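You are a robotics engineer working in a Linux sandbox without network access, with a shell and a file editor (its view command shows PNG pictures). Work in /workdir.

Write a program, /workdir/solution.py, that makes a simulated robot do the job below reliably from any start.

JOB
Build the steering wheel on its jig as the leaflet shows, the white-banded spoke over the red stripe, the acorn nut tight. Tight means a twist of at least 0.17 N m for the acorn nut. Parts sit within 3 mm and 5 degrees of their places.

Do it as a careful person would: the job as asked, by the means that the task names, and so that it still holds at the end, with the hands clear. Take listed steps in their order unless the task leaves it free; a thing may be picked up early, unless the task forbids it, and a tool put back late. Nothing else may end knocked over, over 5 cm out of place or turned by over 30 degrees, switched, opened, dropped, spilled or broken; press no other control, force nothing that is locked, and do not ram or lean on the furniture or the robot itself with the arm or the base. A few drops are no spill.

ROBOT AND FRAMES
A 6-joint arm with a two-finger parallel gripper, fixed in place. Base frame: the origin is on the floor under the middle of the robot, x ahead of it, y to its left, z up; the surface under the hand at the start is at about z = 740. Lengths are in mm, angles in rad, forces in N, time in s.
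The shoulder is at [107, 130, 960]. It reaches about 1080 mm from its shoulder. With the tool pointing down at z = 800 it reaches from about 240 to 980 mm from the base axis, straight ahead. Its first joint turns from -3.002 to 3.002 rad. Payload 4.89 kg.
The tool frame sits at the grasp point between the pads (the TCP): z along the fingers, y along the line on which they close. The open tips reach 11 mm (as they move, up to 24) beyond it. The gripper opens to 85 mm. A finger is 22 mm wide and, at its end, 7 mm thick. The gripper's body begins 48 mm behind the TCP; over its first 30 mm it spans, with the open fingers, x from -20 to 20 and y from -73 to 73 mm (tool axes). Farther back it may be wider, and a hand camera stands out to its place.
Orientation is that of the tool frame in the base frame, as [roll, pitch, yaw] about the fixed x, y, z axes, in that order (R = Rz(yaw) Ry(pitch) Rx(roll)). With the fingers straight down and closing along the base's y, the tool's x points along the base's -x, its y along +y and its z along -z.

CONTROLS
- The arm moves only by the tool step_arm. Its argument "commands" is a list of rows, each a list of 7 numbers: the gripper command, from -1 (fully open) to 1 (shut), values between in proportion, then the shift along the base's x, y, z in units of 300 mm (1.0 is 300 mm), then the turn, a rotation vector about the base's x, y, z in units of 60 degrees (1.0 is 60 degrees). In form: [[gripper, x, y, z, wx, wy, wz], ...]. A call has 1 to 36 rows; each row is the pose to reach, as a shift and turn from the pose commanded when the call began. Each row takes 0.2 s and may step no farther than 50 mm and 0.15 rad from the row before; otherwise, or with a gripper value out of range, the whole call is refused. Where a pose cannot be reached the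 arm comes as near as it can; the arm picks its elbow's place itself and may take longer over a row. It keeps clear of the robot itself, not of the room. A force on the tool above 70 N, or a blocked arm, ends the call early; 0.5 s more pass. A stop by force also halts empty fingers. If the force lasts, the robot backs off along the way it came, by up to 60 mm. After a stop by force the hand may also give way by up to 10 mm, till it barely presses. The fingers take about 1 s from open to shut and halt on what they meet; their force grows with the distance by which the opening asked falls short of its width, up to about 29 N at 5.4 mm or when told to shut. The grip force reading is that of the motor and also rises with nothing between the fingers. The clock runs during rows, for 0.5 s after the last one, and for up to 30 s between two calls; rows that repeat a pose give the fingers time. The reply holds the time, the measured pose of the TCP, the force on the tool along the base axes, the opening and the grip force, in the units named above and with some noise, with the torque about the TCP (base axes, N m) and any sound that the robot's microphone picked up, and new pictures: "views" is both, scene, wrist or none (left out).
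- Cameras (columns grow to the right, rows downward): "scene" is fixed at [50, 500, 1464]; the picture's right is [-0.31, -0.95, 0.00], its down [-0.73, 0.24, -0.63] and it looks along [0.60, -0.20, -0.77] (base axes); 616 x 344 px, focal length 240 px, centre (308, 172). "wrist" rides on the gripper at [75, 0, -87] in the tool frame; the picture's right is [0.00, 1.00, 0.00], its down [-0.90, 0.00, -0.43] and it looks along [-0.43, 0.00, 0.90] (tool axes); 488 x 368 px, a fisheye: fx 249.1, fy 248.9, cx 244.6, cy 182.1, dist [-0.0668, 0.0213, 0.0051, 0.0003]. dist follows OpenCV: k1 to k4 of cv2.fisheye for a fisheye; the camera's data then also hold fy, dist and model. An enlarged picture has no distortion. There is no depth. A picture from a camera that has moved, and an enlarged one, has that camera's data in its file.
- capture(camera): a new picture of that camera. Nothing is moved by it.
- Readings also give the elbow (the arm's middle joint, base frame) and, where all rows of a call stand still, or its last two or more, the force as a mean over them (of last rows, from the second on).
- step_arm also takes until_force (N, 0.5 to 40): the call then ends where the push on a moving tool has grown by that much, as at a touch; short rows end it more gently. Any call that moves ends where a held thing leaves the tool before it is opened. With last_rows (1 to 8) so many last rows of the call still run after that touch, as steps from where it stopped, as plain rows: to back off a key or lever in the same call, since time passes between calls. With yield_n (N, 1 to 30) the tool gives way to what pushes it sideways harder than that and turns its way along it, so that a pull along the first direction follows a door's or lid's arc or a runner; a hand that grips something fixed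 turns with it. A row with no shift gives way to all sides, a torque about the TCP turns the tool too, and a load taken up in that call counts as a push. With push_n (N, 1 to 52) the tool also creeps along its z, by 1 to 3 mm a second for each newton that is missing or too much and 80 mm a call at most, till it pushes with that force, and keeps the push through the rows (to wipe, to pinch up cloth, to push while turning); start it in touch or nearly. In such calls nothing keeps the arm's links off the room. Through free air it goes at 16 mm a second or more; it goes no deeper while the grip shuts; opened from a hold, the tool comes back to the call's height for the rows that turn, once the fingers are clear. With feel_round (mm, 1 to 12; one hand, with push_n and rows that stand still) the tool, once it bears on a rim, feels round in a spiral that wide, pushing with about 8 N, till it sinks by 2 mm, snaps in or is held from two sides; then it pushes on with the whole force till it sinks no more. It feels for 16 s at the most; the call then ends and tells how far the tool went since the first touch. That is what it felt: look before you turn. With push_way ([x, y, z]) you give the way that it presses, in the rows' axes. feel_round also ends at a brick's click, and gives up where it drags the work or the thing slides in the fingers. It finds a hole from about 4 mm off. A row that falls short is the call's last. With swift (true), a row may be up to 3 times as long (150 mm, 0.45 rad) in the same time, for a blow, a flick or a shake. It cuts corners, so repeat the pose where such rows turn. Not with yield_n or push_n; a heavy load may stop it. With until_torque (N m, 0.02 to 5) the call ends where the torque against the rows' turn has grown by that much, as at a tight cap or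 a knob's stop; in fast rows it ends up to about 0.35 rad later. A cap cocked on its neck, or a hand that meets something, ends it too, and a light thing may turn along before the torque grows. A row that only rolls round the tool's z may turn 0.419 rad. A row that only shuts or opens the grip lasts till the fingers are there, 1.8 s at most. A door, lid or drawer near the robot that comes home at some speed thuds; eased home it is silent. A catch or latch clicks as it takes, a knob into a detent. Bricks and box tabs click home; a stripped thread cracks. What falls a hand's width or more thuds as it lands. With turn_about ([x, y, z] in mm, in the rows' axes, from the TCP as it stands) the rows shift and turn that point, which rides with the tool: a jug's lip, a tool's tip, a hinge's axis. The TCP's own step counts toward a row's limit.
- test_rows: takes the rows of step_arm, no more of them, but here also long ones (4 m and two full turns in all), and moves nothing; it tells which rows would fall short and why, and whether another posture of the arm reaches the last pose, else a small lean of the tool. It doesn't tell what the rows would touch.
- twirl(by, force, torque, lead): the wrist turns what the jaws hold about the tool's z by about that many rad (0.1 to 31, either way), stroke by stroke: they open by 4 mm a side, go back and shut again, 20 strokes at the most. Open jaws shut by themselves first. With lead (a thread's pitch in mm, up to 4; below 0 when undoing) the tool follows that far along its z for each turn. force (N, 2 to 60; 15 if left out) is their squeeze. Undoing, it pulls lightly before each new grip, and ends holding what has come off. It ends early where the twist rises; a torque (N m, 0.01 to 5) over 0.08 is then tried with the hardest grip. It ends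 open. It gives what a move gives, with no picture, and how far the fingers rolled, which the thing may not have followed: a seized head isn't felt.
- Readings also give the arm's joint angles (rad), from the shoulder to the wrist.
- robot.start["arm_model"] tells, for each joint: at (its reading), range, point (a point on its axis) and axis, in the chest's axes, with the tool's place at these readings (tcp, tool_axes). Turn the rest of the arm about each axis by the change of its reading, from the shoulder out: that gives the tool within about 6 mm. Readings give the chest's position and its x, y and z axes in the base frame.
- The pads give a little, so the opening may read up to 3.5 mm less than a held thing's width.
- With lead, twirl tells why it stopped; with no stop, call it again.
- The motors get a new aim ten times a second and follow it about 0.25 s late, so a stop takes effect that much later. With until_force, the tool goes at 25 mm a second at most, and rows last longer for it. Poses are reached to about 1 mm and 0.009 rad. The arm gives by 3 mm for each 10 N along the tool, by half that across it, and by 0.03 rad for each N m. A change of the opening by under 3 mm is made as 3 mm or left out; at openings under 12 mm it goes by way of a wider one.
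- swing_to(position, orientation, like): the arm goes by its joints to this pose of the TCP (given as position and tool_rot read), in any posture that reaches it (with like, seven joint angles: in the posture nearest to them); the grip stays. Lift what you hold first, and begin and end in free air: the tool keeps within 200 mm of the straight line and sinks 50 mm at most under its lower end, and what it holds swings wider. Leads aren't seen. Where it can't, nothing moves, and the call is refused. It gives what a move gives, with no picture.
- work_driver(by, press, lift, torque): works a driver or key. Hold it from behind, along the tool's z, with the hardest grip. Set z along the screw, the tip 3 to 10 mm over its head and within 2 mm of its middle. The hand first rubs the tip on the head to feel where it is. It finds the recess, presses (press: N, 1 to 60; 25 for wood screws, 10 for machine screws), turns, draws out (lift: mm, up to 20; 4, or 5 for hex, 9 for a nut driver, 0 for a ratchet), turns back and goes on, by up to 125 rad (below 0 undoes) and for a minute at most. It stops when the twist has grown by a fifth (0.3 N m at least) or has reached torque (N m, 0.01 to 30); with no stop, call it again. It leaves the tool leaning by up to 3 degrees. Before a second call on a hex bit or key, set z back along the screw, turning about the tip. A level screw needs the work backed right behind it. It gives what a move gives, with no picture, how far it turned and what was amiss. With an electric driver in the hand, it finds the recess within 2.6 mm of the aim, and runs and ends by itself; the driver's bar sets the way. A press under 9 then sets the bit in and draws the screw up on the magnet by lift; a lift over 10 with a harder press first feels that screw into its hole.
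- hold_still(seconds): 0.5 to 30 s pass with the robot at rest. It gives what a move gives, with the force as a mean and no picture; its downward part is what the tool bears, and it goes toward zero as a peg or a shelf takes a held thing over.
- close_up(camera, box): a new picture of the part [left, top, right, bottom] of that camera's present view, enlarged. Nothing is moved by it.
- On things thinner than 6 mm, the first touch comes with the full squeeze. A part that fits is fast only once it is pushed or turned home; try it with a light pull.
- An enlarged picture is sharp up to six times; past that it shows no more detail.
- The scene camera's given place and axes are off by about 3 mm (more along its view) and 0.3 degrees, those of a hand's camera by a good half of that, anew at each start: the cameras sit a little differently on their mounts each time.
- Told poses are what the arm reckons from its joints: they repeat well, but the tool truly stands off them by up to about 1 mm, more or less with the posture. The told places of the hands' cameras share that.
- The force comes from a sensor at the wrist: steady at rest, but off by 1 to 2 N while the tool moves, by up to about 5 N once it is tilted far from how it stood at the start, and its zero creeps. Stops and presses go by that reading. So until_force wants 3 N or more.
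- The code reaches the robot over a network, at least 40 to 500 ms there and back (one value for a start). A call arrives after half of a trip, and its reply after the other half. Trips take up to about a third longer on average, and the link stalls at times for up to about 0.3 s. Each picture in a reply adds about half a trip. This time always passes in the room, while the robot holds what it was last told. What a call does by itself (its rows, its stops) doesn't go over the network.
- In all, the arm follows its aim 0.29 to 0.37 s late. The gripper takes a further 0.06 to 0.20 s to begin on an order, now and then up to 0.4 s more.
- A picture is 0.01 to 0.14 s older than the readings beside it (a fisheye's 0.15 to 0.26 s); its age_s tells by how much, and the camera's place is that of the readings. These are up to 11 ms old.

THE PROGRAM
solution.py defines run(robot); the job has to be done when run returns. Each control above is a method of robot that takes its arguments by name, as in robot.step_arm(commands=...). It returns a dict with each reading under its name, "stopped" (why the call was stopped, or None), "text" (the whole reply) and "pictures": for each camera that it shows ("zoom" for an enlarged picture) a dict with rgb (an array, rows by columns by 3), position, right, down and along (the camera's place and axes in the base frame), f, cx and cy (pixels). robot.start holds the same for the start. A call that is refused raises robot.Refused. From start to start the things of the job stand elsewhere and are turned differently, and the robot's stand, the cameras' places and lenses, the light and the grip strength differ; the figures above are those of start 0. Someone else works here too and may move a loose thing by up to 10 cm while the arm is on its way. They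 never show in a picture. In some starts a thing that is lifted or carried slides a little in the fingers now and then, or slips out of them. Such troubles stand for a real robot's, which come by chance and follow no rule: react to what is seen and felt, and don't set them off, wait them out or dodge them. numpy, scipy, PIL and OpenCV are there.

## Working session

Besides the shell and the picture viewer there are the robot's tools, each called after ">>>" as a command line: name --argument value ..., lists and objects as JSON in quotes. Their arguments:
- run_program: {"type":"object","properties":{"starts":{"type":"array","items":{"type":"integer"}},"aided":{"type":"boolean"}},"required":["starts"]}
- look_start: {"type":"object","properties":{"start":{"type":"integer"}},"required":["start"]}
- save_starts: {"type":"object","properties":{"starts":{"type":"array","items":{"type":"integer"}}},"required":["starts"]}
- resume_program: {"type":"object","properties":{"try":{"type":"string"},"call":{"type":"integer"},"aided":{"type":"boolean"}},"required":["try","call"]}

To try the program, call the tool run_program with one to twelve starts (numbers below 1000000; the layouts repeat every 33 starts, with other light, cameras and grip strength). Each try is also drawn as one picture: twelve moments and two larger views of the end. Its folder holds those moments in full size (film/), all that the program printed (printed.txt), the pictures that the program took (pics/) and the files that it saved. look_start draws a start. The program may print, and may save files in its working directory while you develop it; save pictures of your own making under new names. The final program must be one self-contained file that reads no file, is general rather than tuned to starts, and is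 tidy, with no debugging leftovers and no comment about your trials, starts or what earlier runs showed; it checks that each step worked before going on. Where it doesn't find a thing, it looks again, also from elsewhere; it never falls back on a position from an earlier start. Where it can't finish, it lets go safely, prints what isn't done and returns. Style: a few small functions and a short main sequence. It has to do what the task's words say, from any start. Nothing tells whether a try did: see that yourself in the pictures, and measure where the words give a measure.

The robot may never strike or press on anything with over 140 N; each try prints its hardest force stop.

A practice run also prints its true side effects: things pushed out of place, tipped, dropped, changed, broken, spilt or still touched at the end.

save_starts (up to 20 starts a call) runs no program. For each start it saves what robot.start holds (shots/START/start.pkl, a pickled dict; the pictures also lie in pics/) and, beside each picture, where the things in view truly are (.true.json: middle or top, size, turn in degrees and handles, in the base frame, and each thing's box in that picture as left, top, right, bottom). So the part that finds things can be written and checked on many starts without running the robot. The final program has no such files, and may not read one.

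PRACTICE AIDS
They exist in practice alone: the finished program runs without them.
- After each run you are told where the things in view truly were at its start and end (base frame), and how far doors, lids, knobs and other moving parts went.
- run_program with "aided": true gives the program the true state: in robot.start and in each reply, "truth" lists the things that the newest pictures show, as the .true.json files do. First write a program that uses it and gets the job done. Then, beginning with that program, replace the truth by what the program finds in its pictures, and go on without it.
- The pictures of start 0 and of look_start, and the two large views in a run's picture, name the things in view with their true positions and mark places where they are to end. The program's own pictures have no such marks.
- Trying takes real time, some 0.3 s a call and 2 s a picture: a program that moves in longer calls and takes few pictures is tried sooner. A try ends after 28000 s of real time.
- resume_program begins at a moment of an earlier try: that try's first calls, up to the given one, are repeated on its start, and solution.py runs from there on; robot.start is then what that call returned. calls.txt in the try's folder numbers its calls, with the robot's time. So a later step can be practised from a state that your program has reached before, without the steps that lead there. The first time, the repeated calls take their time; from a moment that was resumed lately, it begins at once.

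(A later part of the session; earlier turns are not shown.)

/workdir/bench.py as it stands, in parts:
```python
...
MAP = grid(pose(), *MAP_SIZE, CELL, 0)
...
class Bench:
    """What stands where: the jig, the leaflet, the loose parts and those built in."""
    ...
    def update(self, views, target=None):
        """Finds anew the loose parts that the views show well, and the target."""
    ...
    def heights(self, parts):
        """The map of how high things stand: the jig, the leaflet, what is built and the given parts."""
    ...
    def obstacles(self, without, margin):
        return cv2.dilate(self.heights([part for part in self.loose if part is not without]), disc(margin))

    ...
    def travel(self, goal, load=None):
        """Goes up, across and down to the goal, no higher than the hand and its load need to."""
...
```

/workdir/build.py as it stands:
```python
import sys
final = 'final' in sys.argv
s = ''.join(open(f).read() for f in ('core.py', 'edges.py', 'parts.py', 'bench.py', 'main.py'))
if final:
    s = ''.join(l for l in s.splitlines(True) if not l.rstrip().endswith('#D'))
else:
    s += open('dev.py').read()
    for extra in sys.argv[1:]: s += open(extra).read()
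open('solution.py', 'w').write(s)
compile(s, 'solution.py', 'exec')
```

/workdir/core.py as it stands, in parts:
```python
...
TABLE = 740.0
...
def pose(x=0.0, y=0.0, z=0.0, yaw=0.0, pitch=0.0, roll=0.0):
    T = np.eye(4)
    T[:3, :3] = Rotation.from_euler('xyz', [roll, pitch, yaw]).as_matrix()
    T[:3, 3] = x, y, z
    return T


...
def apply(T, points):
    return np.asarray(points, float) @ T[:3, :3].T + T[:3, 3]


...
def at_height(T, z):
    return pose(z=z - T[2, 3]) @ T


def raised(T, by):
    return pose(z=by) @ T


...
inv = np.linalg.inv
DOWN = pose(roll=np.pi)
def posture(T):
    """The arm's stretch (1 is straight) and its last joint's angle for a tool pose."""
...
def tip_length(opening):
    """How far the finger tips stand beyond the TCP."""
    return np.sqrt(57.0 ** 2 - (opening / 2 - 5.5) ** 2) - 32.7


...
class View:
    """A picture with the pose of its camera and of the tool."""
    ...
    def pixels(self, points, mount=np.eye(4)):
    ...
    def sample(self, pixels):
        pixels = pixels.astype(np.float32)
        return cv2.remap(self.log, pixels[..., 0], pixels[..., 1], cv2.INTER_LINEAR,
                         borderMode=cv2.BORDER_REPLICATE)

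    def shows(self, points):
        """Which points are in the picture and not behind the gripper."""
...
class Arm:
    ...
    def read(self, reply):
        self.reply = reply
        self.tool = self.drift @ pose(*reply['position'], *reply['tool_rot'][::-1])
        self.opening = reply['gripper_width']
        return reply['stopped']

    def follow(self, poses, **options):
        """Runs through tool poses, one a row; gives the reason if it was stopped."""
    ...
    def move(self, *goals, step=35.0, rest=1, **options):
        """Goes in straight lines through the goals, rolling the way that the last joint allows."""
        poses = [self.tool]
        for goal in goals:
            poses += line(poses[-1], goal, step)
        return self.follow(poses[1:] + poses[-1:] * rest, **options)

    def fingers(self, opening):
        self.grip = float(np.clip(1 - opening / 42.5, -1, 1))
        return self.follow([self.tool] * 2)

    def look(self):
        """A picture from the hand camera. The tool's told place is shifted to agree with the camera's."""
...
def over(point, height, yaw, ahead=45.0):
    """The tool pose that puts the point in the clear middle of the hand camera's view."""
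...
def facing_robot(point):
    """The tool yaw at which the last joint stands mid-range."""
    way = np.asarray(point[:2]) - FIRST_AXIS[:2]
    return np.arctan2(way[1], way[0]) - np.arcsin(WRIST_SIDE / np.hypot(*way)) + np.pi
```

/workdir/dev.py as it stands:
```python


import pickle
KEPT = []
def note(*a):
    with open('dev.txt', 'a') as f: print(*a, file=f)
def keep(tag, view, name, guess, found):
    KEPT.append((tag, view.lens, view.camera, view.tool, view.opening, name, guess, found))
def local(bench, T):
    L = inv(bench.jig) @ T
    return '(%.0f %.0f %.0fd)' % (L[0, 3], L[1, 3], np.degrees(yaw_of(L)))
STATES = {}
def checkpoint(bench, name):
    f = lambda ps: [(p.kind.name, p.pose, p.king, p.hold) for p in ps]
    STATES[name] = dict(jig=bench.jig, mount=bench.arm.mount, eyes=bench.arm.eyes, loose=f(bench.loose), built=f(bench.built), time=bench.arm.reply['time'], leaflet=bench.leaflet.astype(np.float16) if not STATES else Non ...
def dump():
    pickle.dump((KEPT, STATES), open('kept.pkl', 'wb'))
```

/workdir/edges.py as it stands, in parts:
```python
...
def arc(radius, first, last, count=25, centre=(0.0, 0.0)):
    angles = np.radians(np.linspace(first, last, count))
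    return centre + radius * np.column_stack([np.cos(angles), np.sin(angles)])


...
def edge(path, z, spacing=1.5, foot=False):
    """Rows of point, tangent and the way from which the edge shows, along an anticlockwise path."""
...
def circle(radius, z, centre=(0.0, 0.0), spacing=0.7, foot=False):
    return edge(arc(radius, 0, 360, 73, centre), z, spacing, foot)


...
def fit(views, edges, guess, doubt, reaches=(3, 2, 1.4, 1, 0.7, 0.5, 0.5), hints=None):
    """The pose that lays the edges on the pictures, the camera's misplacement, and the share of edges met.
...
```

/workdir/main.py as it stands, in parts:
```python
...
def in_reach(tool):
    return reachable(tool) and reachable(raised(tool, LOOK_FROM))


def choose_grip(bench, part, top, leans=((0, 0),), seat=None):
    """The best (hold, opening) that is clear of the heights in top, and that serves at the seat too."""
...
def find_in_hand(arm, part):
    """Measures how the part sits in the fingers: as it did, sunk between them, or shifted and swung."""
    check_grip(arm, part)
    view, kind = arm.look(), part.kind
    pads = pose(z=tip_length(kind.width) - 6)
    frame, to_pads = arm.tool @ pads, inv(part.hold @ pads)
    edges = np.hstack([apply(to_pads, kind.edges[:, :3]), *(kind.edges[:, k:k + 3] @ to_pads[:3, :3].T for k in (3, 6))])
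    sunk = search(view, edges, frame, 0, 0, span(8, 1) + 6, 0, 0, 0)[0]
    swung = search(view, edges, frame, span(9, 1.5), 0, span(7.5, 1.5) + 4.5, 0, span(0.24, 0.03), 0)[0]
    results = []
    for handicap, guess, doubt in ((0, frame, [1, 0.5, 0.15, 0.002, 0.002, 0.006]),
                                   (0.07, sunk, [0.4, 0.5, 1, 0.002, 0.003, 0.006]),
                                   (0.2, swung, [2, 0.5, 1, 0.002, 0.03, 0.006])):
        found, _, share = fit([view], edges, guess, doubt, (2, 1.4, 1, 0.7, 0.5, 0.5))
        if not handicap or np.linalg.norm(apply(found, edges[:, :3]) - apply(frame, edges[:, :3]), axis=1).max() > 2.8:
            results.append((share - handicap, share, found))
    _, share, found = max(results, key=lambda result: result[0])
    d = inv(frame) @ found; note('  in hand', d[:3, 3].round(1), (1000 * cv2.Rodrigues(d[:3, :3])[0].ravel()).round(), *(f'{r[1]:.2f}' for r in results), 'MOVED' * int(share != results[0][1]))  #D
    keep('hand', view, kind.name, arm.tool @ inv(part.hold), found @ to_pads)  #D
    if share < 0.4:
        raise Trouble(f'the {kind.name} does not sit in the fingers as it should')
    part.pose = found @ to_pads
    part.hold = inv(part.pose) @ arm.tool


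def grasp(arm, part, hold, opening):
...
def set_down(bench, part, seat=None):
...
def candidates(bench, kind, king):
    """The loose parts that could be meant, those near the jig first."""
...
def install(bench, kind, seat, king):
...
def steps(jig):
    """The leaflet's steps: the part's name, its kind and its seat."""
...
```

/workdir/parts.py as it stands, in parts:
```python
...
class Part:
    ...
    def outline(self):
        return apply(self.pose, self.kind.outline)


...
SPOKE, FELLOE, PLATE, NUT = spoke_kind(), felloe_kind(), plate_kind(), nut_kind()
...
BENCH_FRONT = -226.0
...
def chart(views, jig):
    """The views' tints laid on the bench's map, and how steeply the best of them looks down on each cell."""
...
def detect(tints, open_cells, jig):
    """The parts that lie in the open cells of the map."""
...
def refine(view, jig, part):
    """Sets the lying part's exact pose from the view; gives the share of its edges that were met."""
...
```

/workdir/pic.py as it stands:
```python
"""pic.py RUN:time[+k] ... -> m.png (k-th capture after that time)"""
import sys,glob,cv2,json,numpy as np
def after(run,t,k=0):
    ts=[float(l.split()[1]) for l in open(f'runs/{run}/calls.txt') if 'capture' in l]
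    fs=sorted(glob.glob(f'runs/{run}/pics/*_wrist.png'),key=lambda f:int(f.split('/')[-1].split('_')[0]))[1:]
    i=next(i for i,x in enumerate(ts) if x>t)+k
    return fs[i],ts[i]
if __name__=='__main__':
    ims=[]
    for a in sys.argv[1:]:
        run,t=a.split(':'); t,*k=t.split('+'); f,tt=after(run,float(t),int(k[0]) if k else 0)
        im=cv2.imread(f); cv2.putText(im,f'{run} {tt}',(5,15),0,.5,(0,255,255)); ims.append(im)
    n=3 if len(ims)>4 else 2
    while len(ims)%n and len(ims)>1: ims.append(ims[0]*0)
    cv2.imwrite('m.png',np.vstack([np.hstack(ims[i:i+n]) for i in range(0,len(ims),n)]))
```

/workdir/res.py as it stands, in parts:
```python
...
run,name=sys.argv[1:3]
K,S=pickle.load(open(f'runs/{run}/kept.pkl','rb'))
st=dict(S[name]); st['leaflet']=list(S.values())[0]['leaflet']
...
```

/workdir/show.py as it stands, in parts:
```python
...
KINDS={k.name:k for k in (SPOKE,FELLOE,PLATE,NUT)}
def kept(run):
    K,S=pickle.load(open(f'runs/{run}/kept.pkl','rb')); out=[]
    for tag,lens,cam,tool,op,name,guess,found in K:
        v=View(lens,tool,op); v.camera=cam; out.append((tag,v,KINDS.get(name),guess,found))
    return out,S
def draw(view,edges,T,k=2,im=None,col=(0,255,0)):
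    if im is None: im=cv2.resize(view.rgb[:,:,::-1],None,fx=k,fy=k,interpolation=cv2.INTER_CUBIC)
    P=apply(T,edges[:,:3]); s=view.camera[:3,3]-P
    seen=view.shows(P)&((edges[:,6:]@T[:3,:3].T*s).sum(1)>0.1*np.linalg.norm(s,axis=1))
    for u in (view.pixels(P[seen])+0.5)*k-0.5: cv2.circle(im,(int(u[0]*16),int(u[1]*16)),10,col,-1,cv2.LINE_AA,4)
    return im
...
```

>>> run_program --starts '[2,12,9]'

```text
start 2: the program ran to its end; ended at 1057 s after 513 calls; force stops 0; side effects: none; picture: runs/020_start2/film.png
truly, at the start (base frame, mm): king spoke middle [250.0, 548.0, 749.0], turned -65.0 degrees; wheel spoke middle [327.0, 357.0, 749.0], turned 30.0 degrees; wheel spoke middle [357.0, 755.0, 749.0], turned -144.0 degrees; wheel spoke middle [455.0, 532.0, 749.0], turned -148.0 degrees; wheel spoke middle [231.0, 455.0, 749.0], turned -36.0 degrees; wheel spoke middle [457.0, 730.0, 749.0], turned -117.0 degrees; rim felloe middle [481.0, 140.0, 749.0], turned 33.0 degrees; rim felloe middle [736.0, -70.0, 749.0], turned 45.0 degrees; rim felloe middle [648.0, 162.0, 749.0], turned 82.0 degrees; rim felloe middle [747.0, 40.0, 749.0], turned -152.0 degrees; rim felloe middle [703.0, 436.0, 749.0], turned -110.0 degrees; rim felloe middle [895.0, 11.0, 749.0], turned -133.0 degrees; hub plate middle [841.0, 179.0, 748.0], turned 146.0 degrees; acorn nut middle [704.0, -123.0, 753.0], turned 36.0 degrees
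truly, at the end (base frame, mm): king spoke middle [620.0, 408.0, 769.0], turned 45.0 degrees; wheel spoke middle [519.0, 435.0, 769.0], turned 105.0 degrees; wheel spoke middle [657.0, 304.0, 775.0], turned -12.0 degrees; wheel spoke middle [445.0, 361.0, 769.0], turned 165.0 degrees; wheel spoke middle [472.0, 260.0, 769.0], turned -135.0 degrees; wheel spoke middle [573.0, 232.0, 769.0], turned -75.0 degrees; rim felloe middle [481.0, 140.0, 749.0], turned 33.0 degrees; rim felloe middle [736.0, -70.0, 749.0], turned 45.0 degrees; rim felloe middle [691.0, 130.0, 749.0], turned 110.0 degrees; rim felloe middle [747.0, 40.0, 749.0], turned -152.0 degrees; rim felloe middle [795.0, 304.0, 749.0], turned 4.0 degrees; rim felloe middle [895.0, 11.0, 749.0], turned -133.0 degrees; hub plate middle [841.0, 179.0, 748.0], turned 146.0 degrees; acorn nut middle [704.0, -123.0, 753.0], turned 36.0 degrees; pu glue bottle middle [411.0, 1062.0, 820.0], turned -48.0 degrees
Not done: the part to take next could not be made out

start 12: the program ran to its end; ended at 673 s after 377 calls; force stops 0; side effects: wh felloe5 is still touched; picture: runs/020_start12/film.png
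truly, at the start (base frame, mm): king spoke middle [495.0, 793.0, 749.0], turned 21.0 degrees; wheel spoke middle [414.0, 656.0, 749.0], turned 116.0 degrees; wheel spoke middle [681.0, 589.0, 749.0], turned -63.0 degrees; wheel spoke middle [534.0, 497.0, 749.0], turned -122.0 degrees; wheel spoke middle [378.0, 407.0, 749.0], turned 146.0 degrees; wheel spoke middle [374.0, 559.0, 749.0], turned 115.0 degrees; rim felloe middle [681.0, 77.0, 749.0], turned 45.0 degrees; rim felloe middle [900.0, -93.0, 749.0], turned 61.0 degrees; rim felloe middle [755.0, 157.0, 749.0], turned 28.0 degrees; rim felloe middle [934.0, 56.0, 749.0], turned 178.0 degrees; rim felloe middle [842.0, 204.0, 749.0], turned 41.0 degrees; rim felloe middle [1061.0, 201.0, 749.0], turned -91.0 degrees; hub plate middle [865.0, 369.0, 748.0], turned -32.0 degrees; acorn nut middle [934.0, 233.0, 753.0], turned -143.0 degrees
truly, at the end (base frame, mm): wheel spoke middle [753.0, 342.0, 769.0], turned -15.0 degrees; wheel spoke middle [578.0, 296.0, 769.0], turned -135.0 degrees; rim felloe middle [576.0, 294.0, 778.0], turned -135.0 degrees; rim felloe middle [1060.0, 196.0, 749.0], turned -81.0 degrees; hub plate middle [824.0, 30.0, 748.0], turned -32.0 degrees; masking tape middle [1253.0, 150.0, 758.0], turned -31.0 degrees; yacht varnish tin middle [1380.0, 249.0, 797.0], turned -65.0 degrees
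Not done: the felloe does not sit in the fingers as it should

start 9: the program ran to its end; ended at 628 s after 350 calls; force stops 0; side effects: none; picture: runs/020_start9/film.png
truly, at the start (base frame, mm): king spoke middle [346.0, 292.0, 749.0], turned 137.0 degrees; wheel spoke middle [365.0, 442.0, 749.0], turned 136.0 degrees; wheel spoke middle [444.0, 576.0, 749.0], turned -94.0 degrees; wheel spoke middle [604.0, 374.0, 749.0], turned -33.0 degrees; wheel spoke middle [390.0, 102.0, 749.0], turned -65.0 degrees; wheel spoke middle [234.0, 306.0, 749.0], turned 136.0 degrees; rim felloe middle [911.0, 69.0, 749.0], turned -85.0 degrees; rim felloe middle [823.0, -327.0, 749.0], turned 11.0 degrees; rim felloe middle [595.0, -42.0, 749.0], turned 118.0 degrees; rim felloe middle [745.0, -176.0, 749.0], turned 28.0 degrees; rim felloe middle [701.0, -65.0, 749.0], turned -48.0 degrees; rim felloe middle [915.0, -150.0, 749.0], turned -4.0 degrees; hub plate middle [779.0, 157.0, 748.0], turned 25.0 degrees; acorn nut middle [796.0, -55.0, 753.0], turned -60.0 degrees
truly, at the end (base frame, mm): king spoke middle [656.0, 231.0, 769.0], turned 45.0 degrees; wheel spoke middle [507.0, 82.0, 769.0], turned -135.0 degrees; wheel spoke middle [683.0, 129.0, 769.0], turned -15.0 degrees; wheel spoke middle [481.0, 184.0, 769.0], turned 165.0 degrees; wheel spoke middle [555.0, 258.0, 769.0], turned 105.0 degrees; wheel spoke middle [609.0, 56.0, 769.0], turned -75.0 degrees; rim felloe middle [478.0, 184.0, 778.0], turned 165.0 degrees; rim felloe middle [685.0, 129.0, 778.0], turned -15.0 degrees; rim felloe middle [658.0, 233.0, 778.0], turned 45.0 degrees; rim felloe middle [506.0, 81.0, 778.0], turned -135.0 degrees; rim felloe middle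 [554.0, 261.0, 778.0], turned 104.0 degrees; rim felloe middle [609.0, 53.0, 778.0], turned -75.0 degrees; hub plate middle [509.0, 424.0, 748.0], turned 25.0 degrees; acorn nut middle [796.0, -55.0, 753.0], turned -60.0 degrees; leaflet middle [771.0, 467.0, 873.0], turned -50.0 degrees
```

```bash
cd /workdir && for s in 2 12 9; do echo == $s; grep -h "^[a-z].* [0-9.]*$\|SHAKEN\|REGRIP\|WORKED\|pressed\|down\|TROUB" runs/020_start$s/dev.txt | sed 's/True//; s/None//; s/  */ /g; s/ in \[[^ ]* *[^ ]* / /' | cut -c1-40 | awk '/^[a-z]/{printf "\n%s %s:",$1,$2; next} /down/{printf " d%s",$NF; next} /pressed/{printf " p%s",$2; next} {printf " %s",$1}'; echo; done
```

```text
== 2

jig share:
jig [546.8:
king spoke: d-40d) d] p0.0
spoke 2: d9.4] p9.6 WORKED p0.6
spoke 3: d9.1] p8.8 WORKED p0.2
spoke 4: d8.6] p8.8 WORKED p0.1
spoke 5: d64d) d] p0.1
spoke 6: d9.8] p10.0 WORKED p10.3 WORKED p10.8 SHAKEN p10.4 SHAKEN p10.6 SHAKEN p10.3 TROUBLE TROUBLE TROUBLE TROUBLE
== 12

jig share:
jig [652.6:
king spoke: d6.8] p-0.4
spoke 2: d9.2] p8.7 WORKED p-0.1
spoke 3: d9.3] p0.1
spoke 4: d9.1] p8.8 WORKED p-0.0
spoke 5: d41d) d9.5] p8.1 WORKED p-0.3
spoke 6: d0d) d9.6] p8.3 WORKED p-0.3
felloe 1: d6.7] p-0.4
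felloe 2: d10.8] WORKED p-0.1
felloe 3: d10.7] WORKED p0.0
felloe 4: d11.5] WORKED p8.7 WORKED p-0.3
felloe 5: d7.2] p-0.2
felloe 6: TROUBLE TROUBLE TROUBLE TROUBLE
== 9

jig share:
jig [580.:
king spoke: d7.7] p-0.2
spoke 2: d8.8] p8.7 WORKED p-0.3
spoke 3: d9.5] p8.7 WORKED p0.2
spoke 4: d9.7] d] p8.7 WORKED p-0.2
spoke 5: d16d) d] p8.5 WORKED p-0.0
spoke 6: d0d) d9.8] p8.3 WORKED p-0.4
felloe 1: d9.1] p-0.1
felloe 2: d10.7] WORKED p-0.2
felloe 3: d6.6] p-0.0
felloe 4: d11.2] WORKED p-0.3
felloe 5: d] p0.4
felloe 6: d9.3] p8.8 WORKED p0.0
```

```bash
cd /workdir && sed -n '/^spoke 6/,$p' runs/020_start2/dev.txt | cut -c1-120 | awk 'NR<=14 || /TROUBLE|STRAY|set down/' | head -40; python show.py 020_start2 | tr -d "'" | tail -c 300
```

```text
spoke 6 314.7
 approach spoke (167 432 171d) direct [ 9. -0. 26.] 36
 approach spoke (165 430 172d) direct [ 9. -0. 26.] 36
  gripped 18.0 [-0.3, -0.4, -0.2] 331.8
  in hand [-0.1 -0.3 -0. ] [-0.  0. -9.] 0.69 
  in hand [-0.3  0.1  0. ] [-0. -0.  0.] 0.70 
  down [0.4 0.7 9.8] True
  in hand [ 0.6  0.2 -0. ] [ 0. -0.  6.] 0.46 0.41 0.66 
  pressed 10.0 True HIGH
  WORKED in [ 0.  -0.1 -0.1] [0.0, 0.6, 2.2] None
  pressed 10.3 True HIGH
  WORKED in [-0.5  0.2 -0.8] [1.2, 0.4, 3.1] None
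  pressed 10.8 True HIGH
    SHAKEN None
  TROUBLE hang | None (57 -99 120d) 76 418.7
  STRAY 13
  TROUBLE no spoke was found | None (-1 -414 90d) 290 533.4
  STRAY 13
  TROUBLE no spoke was found | None (-0 -415 90d) 290 585.7
  STRAY 13
  TROUBLE the part to take next could not be made out | None (42 710 -78d) 220 1056.6
fe), (1, hand, sp), (2, hand, sp), (3, hand, sp), (4, hand, sp), (5, hand, sp), (6, hand, sp), (7, hand, sp), (8, hand, sp), (9, hand, sp), (10, hand, sp), (11, hand, sp), (12, hand, sp), (13, hand, fe), (14, hand, sp), (15, hand, sp), (16, hand, sp), (17, hand, sp), (18, hand, sp), (19, hand, sp)]
```

```bash
cd /workdir && python show.py 020_start2 18 19 && cp m.png a.png && python pic.py 020_start2:418.7 020_start2:418.7+1 && python -c "
import cv2,numpy as np
a,b=cv2.imread('a.png'),cv2.imread('m.png'); b=cv2.resize(b,(a.shape[1],a.shape[0])); cv2.imwrite('m.png',np.vstack([a,b]))"; sed -n '/STRAY/,$p' runs/020_start2/dev.txt | cut -c1-90 | tail -22
```

```text
  LOST from sight 9 8
  SURVEY
  SURVEY
 approach spoke (91 705 -179d) direct [ 9. -0. 26.] 36
  LOST from sight 9 8
  SURVEY
  SURVEY
 approach spoke (90 705 -179d) direct [ 9. -0. 26.] 36
  LOST from sight 9 8
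  SURVEY
  SURVEY
 approach spoke (92 705 -180d) direct [ 9. -0. 26.] 36
  LOST from sight 9 8
  SURVEY
  SURVEY
 approach spoke (90 705 -180d) direct [ 9. -0. 26.] 36
  LOST from sight 9 8
  SURVEY
  SURVEY
 approach spoke (96 706 -180d) direct [ 9. -0. 26.] 36
  LOST from sight 9 8
  TROUBLE the part to take next could not be made out | None (42 710 -78d) 220 1056.6
```

View /workdir/m.png

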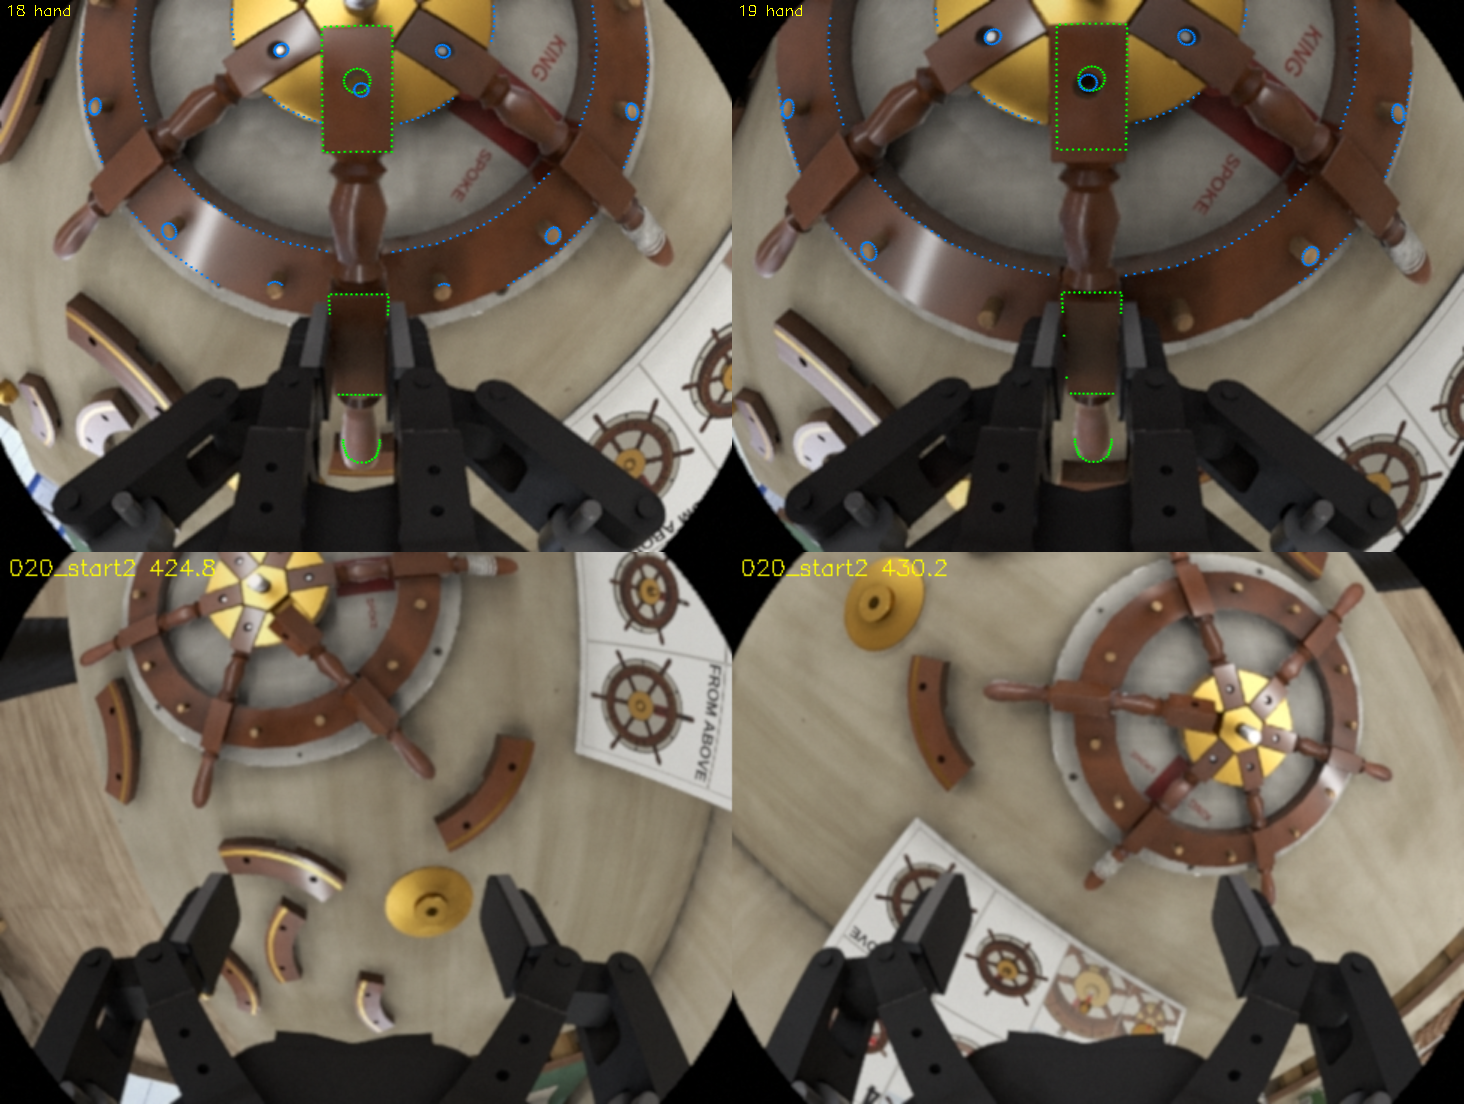

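```bash
cd /workdir && cat > off.py <<'EOF'
"""offline helpers: views from a run's pictures"""
import json,glob
from show import *
from pic import after
CAM=np.eye(4); CAM[:3]=np.column_stack([[0,1,0],[-0.9026,0,-0.4305],[-0.4305,0,0.9026],[75,0,-87]])
def load(f,mount,opening=85):
    d=json.load(open(f[:-4]+'.json')); d['rgb']=cv2.imread(f)[:,:,::-1].copy()
    v=View(d,None,opening); v.tool=v.camera@inv(CAM); v.camera=v.camera@mount
    return v
def bench_at(run,t):
    K,S=kept(run); s0=list(S.values())[0]; s=[s for s in S.values() if s['time']<=t+0.1][-1]
    b=Bench.__new__(Bench); b.jig=s['jig']; b.leaflet=s0['leaflet'].astype(np.float32)
    def mk(l):
        out=[]
        for e in l:
            p=Part(KINDS[e[0]],e[1]); p.king=e[2]; out.append(p)
        return out
    b.loose,b.built=mk(s['loose']),mk(s['built'])
    return b,s['mount']
EOF
cat > t7.py <<'EOF'
from off import *
ims=[]
for run,t in (('018_start0',572.7),('018_start5',295.6),('018_start10',276.6),('018_start10',859.3)):
    b,m=bench_at(run,t); vs=[load(after(run,t,k)[0],m) for k in (0,1)]
    old=list(b.loose); b.update(vs)
    for p in b.loose:
        if p in old: continue
        sh=[round(float(fit([v],p.kind.edges,p.pose,[1,1,.3,.001,.001,.01],(1,.7,.5))[2]),2) for v in vs]
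        print(run,p.kind.name,local(b,p.pose),sh,[round(v.shows(p.outline()).mean(),1) for v in vs])
    for v in vs:
        im=None
        for p in b.loose: im=draw(v,p.kind.edges,p.pose,.75,im,(0,255,0) if p not in old else (255,0,0))
        ims.append(im)
cv2.imwrite('m.png',np.vstack([np.hstack(ims[i:i+4]) for i in (0,4)]))
EOF
python build.py; python t7.py
```

```text
018_start0 hub plate (140 -240 -0d) [0.83, 0.9] [np.float64(1.0), np.float64(1.0)]
018_start0 acorn nut (172 -474 -16d) [0.69, 0.83] [np.float64(1.0), np.float64(1.0)]
018_start0 felloe (13 157 87d) [0.0, 0.58] [np.float64(0.0), np.float64(1.0)]
018_start5 spoke (-157 277 35d) [0.79, 0.82] [np.float64(1.0), np.float64(1.0)]
018_start5 spoke (136 321 99d) [0.59, 0.55] [np.float64(1.0), np.float64(0.3)]
018_start10 spoke (135 272 127d) [0.87, 0.7] [np.float64(1.0), np.float64(1.0)]
018_start10 spoke (-193 247 -91d) [0.69, 0.63] [np.float64(0.8), np.float64(0.8)]
018_start10 hub plate (-0 -421 -0d) [0.72, 0.0] [np.float64(1.0), np.float64(0.0)]
018_start10 acorn nut (-60 -181 19d) [0.87, 0.85] [np.float64(1.0), np.float64(1.0)]
018_start10 felloe (-13 156 90d) [0.0, 0.7] [np.float64(0.0), np.float64(1.0)]
018_start10 spoke (-132 83 -123d) [0.0, 0.57] [np.float64(0.0), np.float64(1.0)]
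```

View /workdir/m.png

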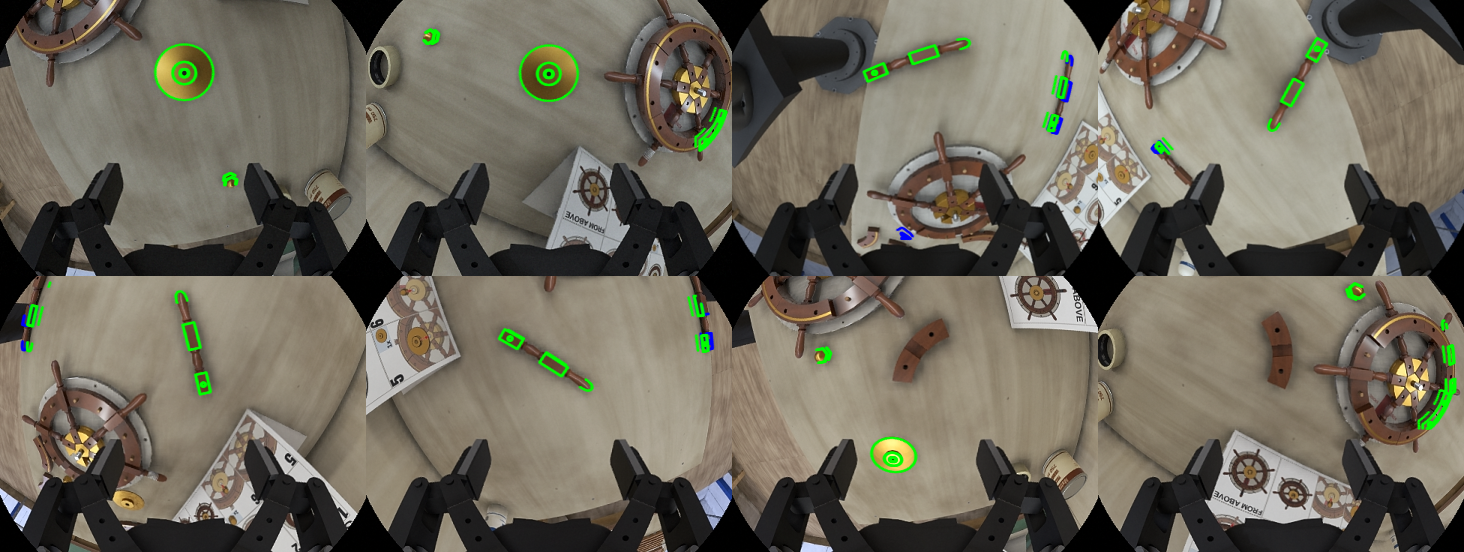

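```bash
cd /workdir
cat > exp_turn.py <<'EOF'

def seen(bench, part, tag):
    arm = bench.arm
    arm.fingers(85)
    arm.move(at_height(arm.tool, TABLE + 90))
    bench.travel(over(part.pose[:3, 3], TABLE + 130, facing_robot(part.pose[:3, 3])))
    v = arm.look()
    near = [p for p in detect(chart([v], bench.jig)[0], (bench.heights([p for p in bench.loose if p is not part]) == 0) & (MAP[..., 0] > BENCH_FRONT) & (chart([v], bench.jig)[1] > 0), bench.jig) if p.kind is part.kind]
    part.pose = min(near, key=lambda p: np.linalg.norm(p.pose - part.pose)).pose
    sh = refine(v, bench.jig, part)
    marks = circle(3.3, 18, (-72, 0), 0.8) if part.kind is SPOKE else np.vstack([edge(arc(r, -29, 29, 25, (-114, 0)), 18, 2) for r in (121, 125)])
    note(tag, local(bench, part.pose), 'share %.2f marks %.2f' % (sh, fit([v], marks, part.pose, [.3, .3, .3, .001, .001, .002], (.7, .5))[2]), arm.reply['time'])

def put(bench, part, place):
    arm = bench.arm
    hold, opening = choose_grip(bench, part, bench.obstacles(part, 2))
    bench.travel(raised(part.pose @ hold, 60))
    bench.update([arm.look()], part)
    part = min([p for p in bench.loose if p.kind is part.kind], key=lambda p: np.linalg.norm(p.pose - part.pose))
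    grasp(arm, part, *choose_grip(bench, part, bench.obstacles(part, 2)))
    if place is None:
        set_down(bench, part)
        return part
    if not in_reach(place @ part.hold): place = place @ pose(yaw=np.pi)
    bench.travel(raised(place @ part.hold, 25), part)
    arm.move(raised(place @ part.hold, -12), step=4, until_force=4)
    arm.fingers(arm.opening + 12)
    part.pose, part.hold = place, None
    arm.move(raised(arm.tool, 40))
    return part

def tip(bench, part):
    arm = bench.arm
    arm.fingers(60)
    frames = [part.pose @ pose(9, 0, 0, yaw) for yaw in (0, np.pi)]
    F = min(frames, key=lambda F: abs(posture(F @ DOWN)[1]))
    s = -np.sign((inv(F) @ bench.jig @ pose(0, 400))[1, 3])
    at = lambda y, z: F @ pose(0, s * -(y + 30), z + tip_length(60)) @ DOWN
    bench.travel(at(-14, 40))
    arm.move(at(-14, 13), step=8)
    path = [at(9 + 22.2 * np.cos(a), 22.2 * np.sin(a)) for a in np.radians(np.arange(144, 70, -6))]
    arm.follow([at(-11, 13)] + path + path[-1:])
    arm.move(raised(arm.tool, 20))

def roll(bench, part):
    arm = bench.arm
    frames = [part.pose @ pose(9, 0, 9, yaw) for yaw in (0, np.pi)]
    F = min(frames, key=lambda F: abs(posture(F @ DOWN)[1]))
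    s = np.sign((inv(F)[:3, :3] @ bench.jig[:3, 0])[1])
    at = lambda y, z, r: F @ pose(0, -s * y, z, roll=s * r) @ pose(z=2 + tip_length(18)) @ DOWN
    arm.fingers(36)
    bench.travel(at(0, 30, 0))
    arm.move(at(0, 0, 0), step=6)
    arm.fingers(0)
    arm.move(at(0, 18, 0), at(0, 14, 0.97))
    arm.move(at(0, 0, 0.97), step=3, until_force=5)
    note('   touch', (inv(at(0, 0, 0.97)) @ arm.tool)[:3, 3].round(1), arm.reply['stopped'], arm.opening)
    arm.fingers(23)
    note('   opened', arm.reply['contact_force'])
    arm.move(at(25, 8, 0.97), at(30, 50, 0.97), step=5)
    arm.move(at(0, 60, 0))

def flip(bench, part):
    arm = bench.arm
    ends = [part.pose @ pose(-114) @ pose(yaw=np.radians(20 * s)) @ pose(114, 0, 11, -s * np.pi / 2) for s in (1, -1)]
    F = min(ends, key=lambda F: F[:3, 0] @ bench.jig[:3, 0])
    at = lambda x, z, p: F @ pose(x, 0, z, pitch=p) @ DOWN @ pose(z=1.5 - tip_length(32))
    poses = [at(0, 0, -0.87), at(0, 102, -0.87), at(10, 102, 1.05), at(10, 84, 1.05), at(65, 60, 0.6), at(105, -2, 0)]
    note('   postures', [np.round(posture(T), 2).tolist() for T in poses])
    arm.fingers(48)
    bench.travel(raised(poses[0], 30))
    arm.move(poses[0], step=5, until_force=6)
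    arm.fingers(0)
    note('   gripped', arm.opening, (inv(poses[0]) @ arm.tool)[:3, 3].round(1))
    note('   swing', arm.move(*poses[1:3]), arm.opening)
    arm.look()
    for T in poses[3:]:
        note('   pivot', arm.move(T, step=8, until_force=20), arm.opening, arm.reply['contact_force'], (inv(T) @ arm.tool)[:3, 3].round(1))
        arm.look()
    arm.fingers(48)
    arm.move(raised(arm.tool, 30))

def run(robot):
    arm = Arm(robot)
    bench = Bench(arm)
    try:
        for name, kind, seat in steps(bench.jig)[:5]:
            install(bench, kind, seat, name == 'king spoke')
        part = put(bench, candidates(bench, SPOKE, False)[0], bench.jig @ pose(-60, 400, 0, np.pi / 2))
        seen(bench, part, 'START')
        for method in (tip, tip, tip, tip, roll, roll, roll):
            method(bench, part)
            seen(bench, part, method.__name__)
        part = put(bench, part, bench.jig @ pose(60, 620, 0, 0))
        part = put(bench, candidates(bench, FELLOE, False)[0], bench.jig @ pose(-20, 400, 0, np.pi / 2))
        seen(bench, part, 'START')
        for k in range(3):
            flip(bench, part)
            seen(bench, part, 'flip')
    finally:
        dump()
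EOF
python - <<'EOF'
m=open('/workdir/main.py').read()
m=m.replace("(0.07, sunk,","(0.05, sunk,").replace("(0.2, swung,","(0.1, swung,")
open('/workdir/main.py','w').write(m)
EOF
python build.py exp_turn.py
```

```text
(no output)
```

>>> run_program --starts '[12,9]'

```text
start 12: the program ran to its end; ended at 624 s after 334 calls; force stops 0; side effects: none; picture: runs/021_start12/film.png
truly, at the start (base frame, mm): king spoke middle [495.0, 793.0, 749.0], turned 21.0 degrees; wheel spoke middle [414.0, 656.0, 749.0], turned 116.0 degrees; wheel spoke middle [681.0, 589.0, 749.0], turned -63.0 degrees; wheel spoke middle [534.0, 497.0, 749.0], turned -122.0 degrees; wheel spoke middle [378.0, 407.0, 749.0], turned 146.0 degrees; wheel spoke middle [374.0, 559.0, 749.0], turned 115.0 degrees; rim felloe middle [681.0, 77.0, 749.0], turned 45.0 degrees; rim felloe middle [900.0, -93.0, 749.0], turned 61.0 degrees; rim felloe middle [755.0, 157.0, 749.0], turned 28.0 degrees; rim felloe middle [934.0, 56.0, 749.0], turned 178.0 degrees; rim felloe middle [842.0, 204.0, 749.0], turned 41.0 degrees; rim felloe middle [1061.0, 201.0, 749.0], turned -91.0 degrees; hub plate middle [865.0, 369.0, 748.0], turned -32.0 degrees; acorn nut middle [934.0, 233.0, 753.0], turned -143.0 degrees
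truly, at the end (base frame, mm): king spoke middle [726.0, 444.0, 769.0], turned 45.0 degrees; wheel spoke middle [255.0, 849.0, 749.0], turned 45.0 degrees; wheel spoke middle [625.0, 470.0, 769.0], turned 105.0 degrees; wheel spoke middle [552.0, 396.0, 769.0], turned 165.0 degrees; wheel spoke middle [578.0, 294.0, 769.0], turned -135.0 degrees; wheel spoke middle [679.0, 268.0, 769.0], turned -75.0 degrees; rim felloe middle [681.0, 77.0, 749.0], turned 45.0 degrees; rim felloe middle [900.0, -93.0, 749.0], turned 61.0 degrees; rim felloe middle [765.0, 136.0, 749.0], turned 85.0 degrees; rim felloe middle [934.0, 56.0, 749.0], turned 178.0 degrees; rim felloe middle [364.0, 630.0, 749.0], turned 145.0 degrees; rim felloe middle [1061.0, 201.0, 749.0], turned -91.0 degrees; hub plate middle [865.0, 369.0, 748.0], turned -32.0 degrees

start 9: the program ran to its end; ended at 654 s after 337 calls; force stops 0; side effects: none; picture: runs/021_start9/film.png
truly, at the start (base frame, mm): king spoke middle [346.0, 292.0, 749.0], turned 137.0 degrees; wheel spoke middle [365.0, 442.0, 749.0], turned 136.0 degrees; wheel spoke middle [444.0, 576.0, 749.0], turned -94.0 degrees; wheel spoke middle [604.0, 374.0, 749.0], turned -33.0 degrees; wheel spoke middle [390.0, 102.0, 749.0], turned -65.0 degrees; wheel spoke middle [234.0, 306.0, 749.0], turned 136.0 degrees; rim felloe middle [911.0, 69.0, 749.0], turned -85.0 degrees; rim felloe middle [823.0, -327.0, 749.0], turned 11.0 degrees; rim felloe middle [595.0, -42.0, 749.0], turned 118.0 degrees; rim felloe middle [745.0, -176.0, 749.0], turned 28.0 degrees; rim felloe middle [701.0, -65.0, 749.0], turned -48.0 degrees; rim felloe middle [915.0, -150.0, 749.0], turned -4.0 degrees; hub plate middle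 [779.0, 157.0, 748.0], turned 25.0 degrees; acorn nut middle [796.0, -55.0, 753.0], turned -60.0 degrees
truly, at the end (base frame, mm): king spoke middle [655.0, 231.0, 769.0], turned 45.0 degrees; wheel spoke middle [507.0, 83.0, 769.0], turned -135.0 degrees; wheel spoke middle [183.0, 637.0, 749.0], turned 45.0 degrees; wheel spoke middle [480.0, 184.0, 769.0], turned 165.0 degrees; wheel spoke middle [554.0, 258.0, 769.0], turned 105.0 degrees; wheel spoke middle [608.0, 56.0, 769.0], turned -75.0 degrees; rim felloe middle [911.0, 69.0, 749.0], turned -85.0 degrees; rim felloe middle [823.0, -327.0, 749.0], turned 11.0 degrees; rim felloe middle [819.0, -3.0, 749.0], turned 61.0 degrees; rim felloe middle [745.0, -176.0, 749.0], turned 28.0 degrees; rim felloe middle [292.0, 365.0, 749.0], turned 82.0 degrees; rim felloe middle [915.0, -150.0, 749.0], turned -4.0 degrees; hub plate middle [779.0, 157.0, 748.0], turned 25.0 degrees; acorn nut middle [796.0, -55.0, 753.0], turned -60.0 degrees
```

```bash
cd /workdir && for s in 12 9; do echo == $s; sed -n '/START/,$p' runs/021_start$s/dev.txt | grep -v "in hand" | cut -c1-150; done
```

```text
== 12
START (-59 400 91d) share 0.79 marks 0.52 318.2
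tip (-56 400 90d) share 0.78 marks 0.76 336.9
tip (-54 400 89d) share 0.75 marks 0.48 355.6
tip (-52 400 88d) share 0.87 marks 0.68 374.6
tip (-50 400 87d) share 0.74 marks 0.64 392.9
   touch [ 0.2 -2.1 -1.8] stopped in row 6: the force on the tool changed by as much as was asked; the commanded pose now lies on the row's line, as f
   opened [-0.3, -0.2, 3.5]
roll (-54 399 86d) share 0.72 marks 0.04 422.6
   touch [-0.4 -2.8 -1.6] stopped in row 6: the force on the tool changed by as much as was asked; the commanded pose now lies on the row's line, as f
   opened [0.0, 0.0, 3.4]
roll (-62 400 87d) share 0.90 marks 0.72 452.1
   touch [ 0.1 -2.9 -2.1] stopped in row 6: the force on the tool changed by as much as was asked; the commanded pose now lies on the row's line, as f
   opened [0.2, 1.0, 2.7]
roll (-70 400 88d) share 0.80 marks 0.02 481.3
  gripped 18.0 [0.6, 0.2, 1.0] 492.2
  gripped 32.4 [0.8, 0.4, 0.9] 516.5
START (-20 400 90d) share 0.82 marks 1.00 537.8
   postures [[1.01, 0.26], [1.03, 0.26], [0.61, 0.4], [0.61, 0.4], [0.59, 0.59], [0.67, 0.57]]
   gripped 0.0 [ 16.9  -1.2 -10.5]
   swing None 0.0
   pivot None 0.0 [0.0, 1.2, 1.0] [ 0.2 -0.3 -0.1]
   pivot None 0.0 [1.9, 0.7, 1.7] [0.4 0.  0.2]
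   pivot None 0.0 [0.9, 0.9, -0.4] [-0.   0.2 -0.3]
flip (-20 398 93d) share 0.80 marks 1.00 567.2
   postures [[1.02, 0.23], [1.03, 0.23], [0.6, 0.35], [0.6, 0.35], [0.58, 0.52], [0.67, 0.51]]
   gripped 0.0 [ 23.6  -0.4 -14.7]
   swing None 0.0
   pivot None 0.0 [0.7, 0.5, 1.1] [0.2 0.4 0.2]
   pivot None 0.0 [1.2, 0.9, 1.0] [0.3 0.3 0.1]
   pivot None 0.0 [1.5, 1.0, 1.4] [-0.2 -0.7 -0.6]
flip (-20 396 97d) share 0.79 marks 0.98 595.9
   postures [[1.03, 0.19], [1.04, 0.19], [0.59, 0.29], [0.59, 0.29], [0.57, 0.45], [0.66, 0.44]]
   gripped 0.0 [ 28.7  -0.8 -18. ]
   swing None 0.0
   pivot None 0.0 [0.5, 0.4, 1.4] [-0.5 -0.1 -0.1]
   pivot None 0.0 [1.3, 0.3, 0.9] [ 0.1 -0.1 -0.1]
   pivot None 0.0 [1.6, 0.5, 0.5] [ 0.2  0.1 -0.1]
flip (-20 395 100d) share 0.80 marks 0.97 624.3
== 9
START (-59 401 90d) share 0.69 marks 0.08 338.2
tip (-56 401 89d) share 0.73 marks 0.24 358.2
tip (-54 401 88d) share 0.78 marks 0.52 378.0
tip (-51 401 87d) share 0.67 marks 0.12 397.6
tip (-49 401 86d) share 0.70 marks 0.40 416.9
   touch [  0.1 -15.3  -6.2] None 18.0
   opened [-1.0, -1.1, 1.1]
roll (-45 401 95d) share 0.70 marks 0.24 443.4
   touch [ 0.6 15.3 -6.3] None 18.0
   opened [-1.1, -1.2, 1.6]
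roll (-41 403 103d) share 0.71 marks 0.28 470.1
   touch [-0.1 15.8 -6.2] None 18.0
   opened [-0.7, -1.6, 1.6]
roll (-38 404 111d) share 0.74 marks 0.04 495.9
  gripped 18.0 [-0.2, -0.3, 0.1] 508.9
  gripped 32.4 [0.5, -0.6, -0.1] 534.4
START (-21 400 -90d) share 0.68 marks 0.97 551.6
   postures [[0.79, -0.15], [0.8, -0.15], [0.24, -0.33], [0.25, -0.33], [0.23, -0.47], [0.36, -0.4]]
   gripped 32.8 [ 0.2 -0.5  0.4]
   swing None 32.8
   pivot None 32.8 [-0.7, -1.4, 1.8] [-0.5  0.5  0.6]
   pivot None 32.4 [0.3, -0.1, 1.6] [ 0.4 -0.5 -0.5]
   pivot None 32.8 [0.8, 0.3, 1.3] [-0.4  0.1 -0.3]
flip (-42 394 -50d) share 0.36 marks 0.06 584.0
   postures [[0.7, -0.51], [0.71, -0.51], [0.27, -1.57], [0.27, -1.57], [0.29, -1.48], [0.37, -1.2]]
   gripped 32.8 [-0.3 -0.1  0.6]
   swing None 32.8
   pivot None 32.8 [-1.1, -1.9, 2.6] [0.3 0.2 0.3]
   pivot None 32.4 [0.3, -0.3, 3.4] [-0.  -0.3 -0.9]
   pivot None 32.8 [0.2, 0.5, 1.5] [-0.3  0.1  0.3]
flip (-53 376 -7d) share 0.71 marks 1.00 617.7
   postures [[0.49, -1.18], [0.5, -1.18], [0.5, -2.58], [0.5, -2.58], [0.46, -2.29], [0.41, -1.98]]
   gripped 32.8 [-0.2 -0.6  0.1]
   swing None 32.8
   pivot None 32.8 [-0.3, -0.7, 3.6] [-0.6 -0.3 -0.2]
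   pivot None 32.4 [0.0, 0.2, 3.0] [-0.5  0.1 -0.1]
   pivot None 32.4 [-0.1, 0.7, 1.4] [-0.2  0.  -0.1]
flip (-50 356 36d) share 0.39 marks 0.06 653.9
```

```bash
cd /workdir && python pic.py 021_start9:552 021_start9:552+2 021_start9:552+3 021_start9:552+4 021_start12:422 021_start12:451 && cat > t8.py <<'EOF'
from off import *
for run,ts in (('021_start12',(318,336.5,355,374,392,422,451.5,481)),('021_start9',(338,358,377.5,397,416,443,469.5,495))):
    K,S=pickle.load(open(f'runs/{run}/kept.pkl','rb'))
    j=[l for l in open(f'runs/{run}/dev.txt') if 'share' in l and '(' in l]
    out=[]
    for t,l in zip(ts,j):
        v=load(after(run,t-0.5)[0],np.eye(4))
        x,y,a=[float(s.strip('d')) for s in l[l.index('(')+1:l.index(')')].split()]
        jig=pose(652.6,369.7,TABLE,np.pi/4) if '12' in run else pose(580,156.5,TABLE,np.pi/4)
        p=Part(SPOKE,jig@pose(x,y,0,np.radians(a))); refine(v,jig,p)
        b=lambda r: v.sample(v.pixels(apply(p.pose,circle(r,18,(-72,0),r/4)[None,:,:3]))).mean(-1)
        out.append('%.2f'%(np.median(b(6))-np.median(b(1.7))))
    print(run,out)
EOF
python build.py; python t8.py
```

```text
021_start12 ['0.87', '0.84', '0.66', '0.55', '0.88', '-0.01', '0.83', '-0.02']
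021_start9 ['0.59', '0.58', '0.39', '0.58', '0.56', '0.63', '0.63', '0.59']
```

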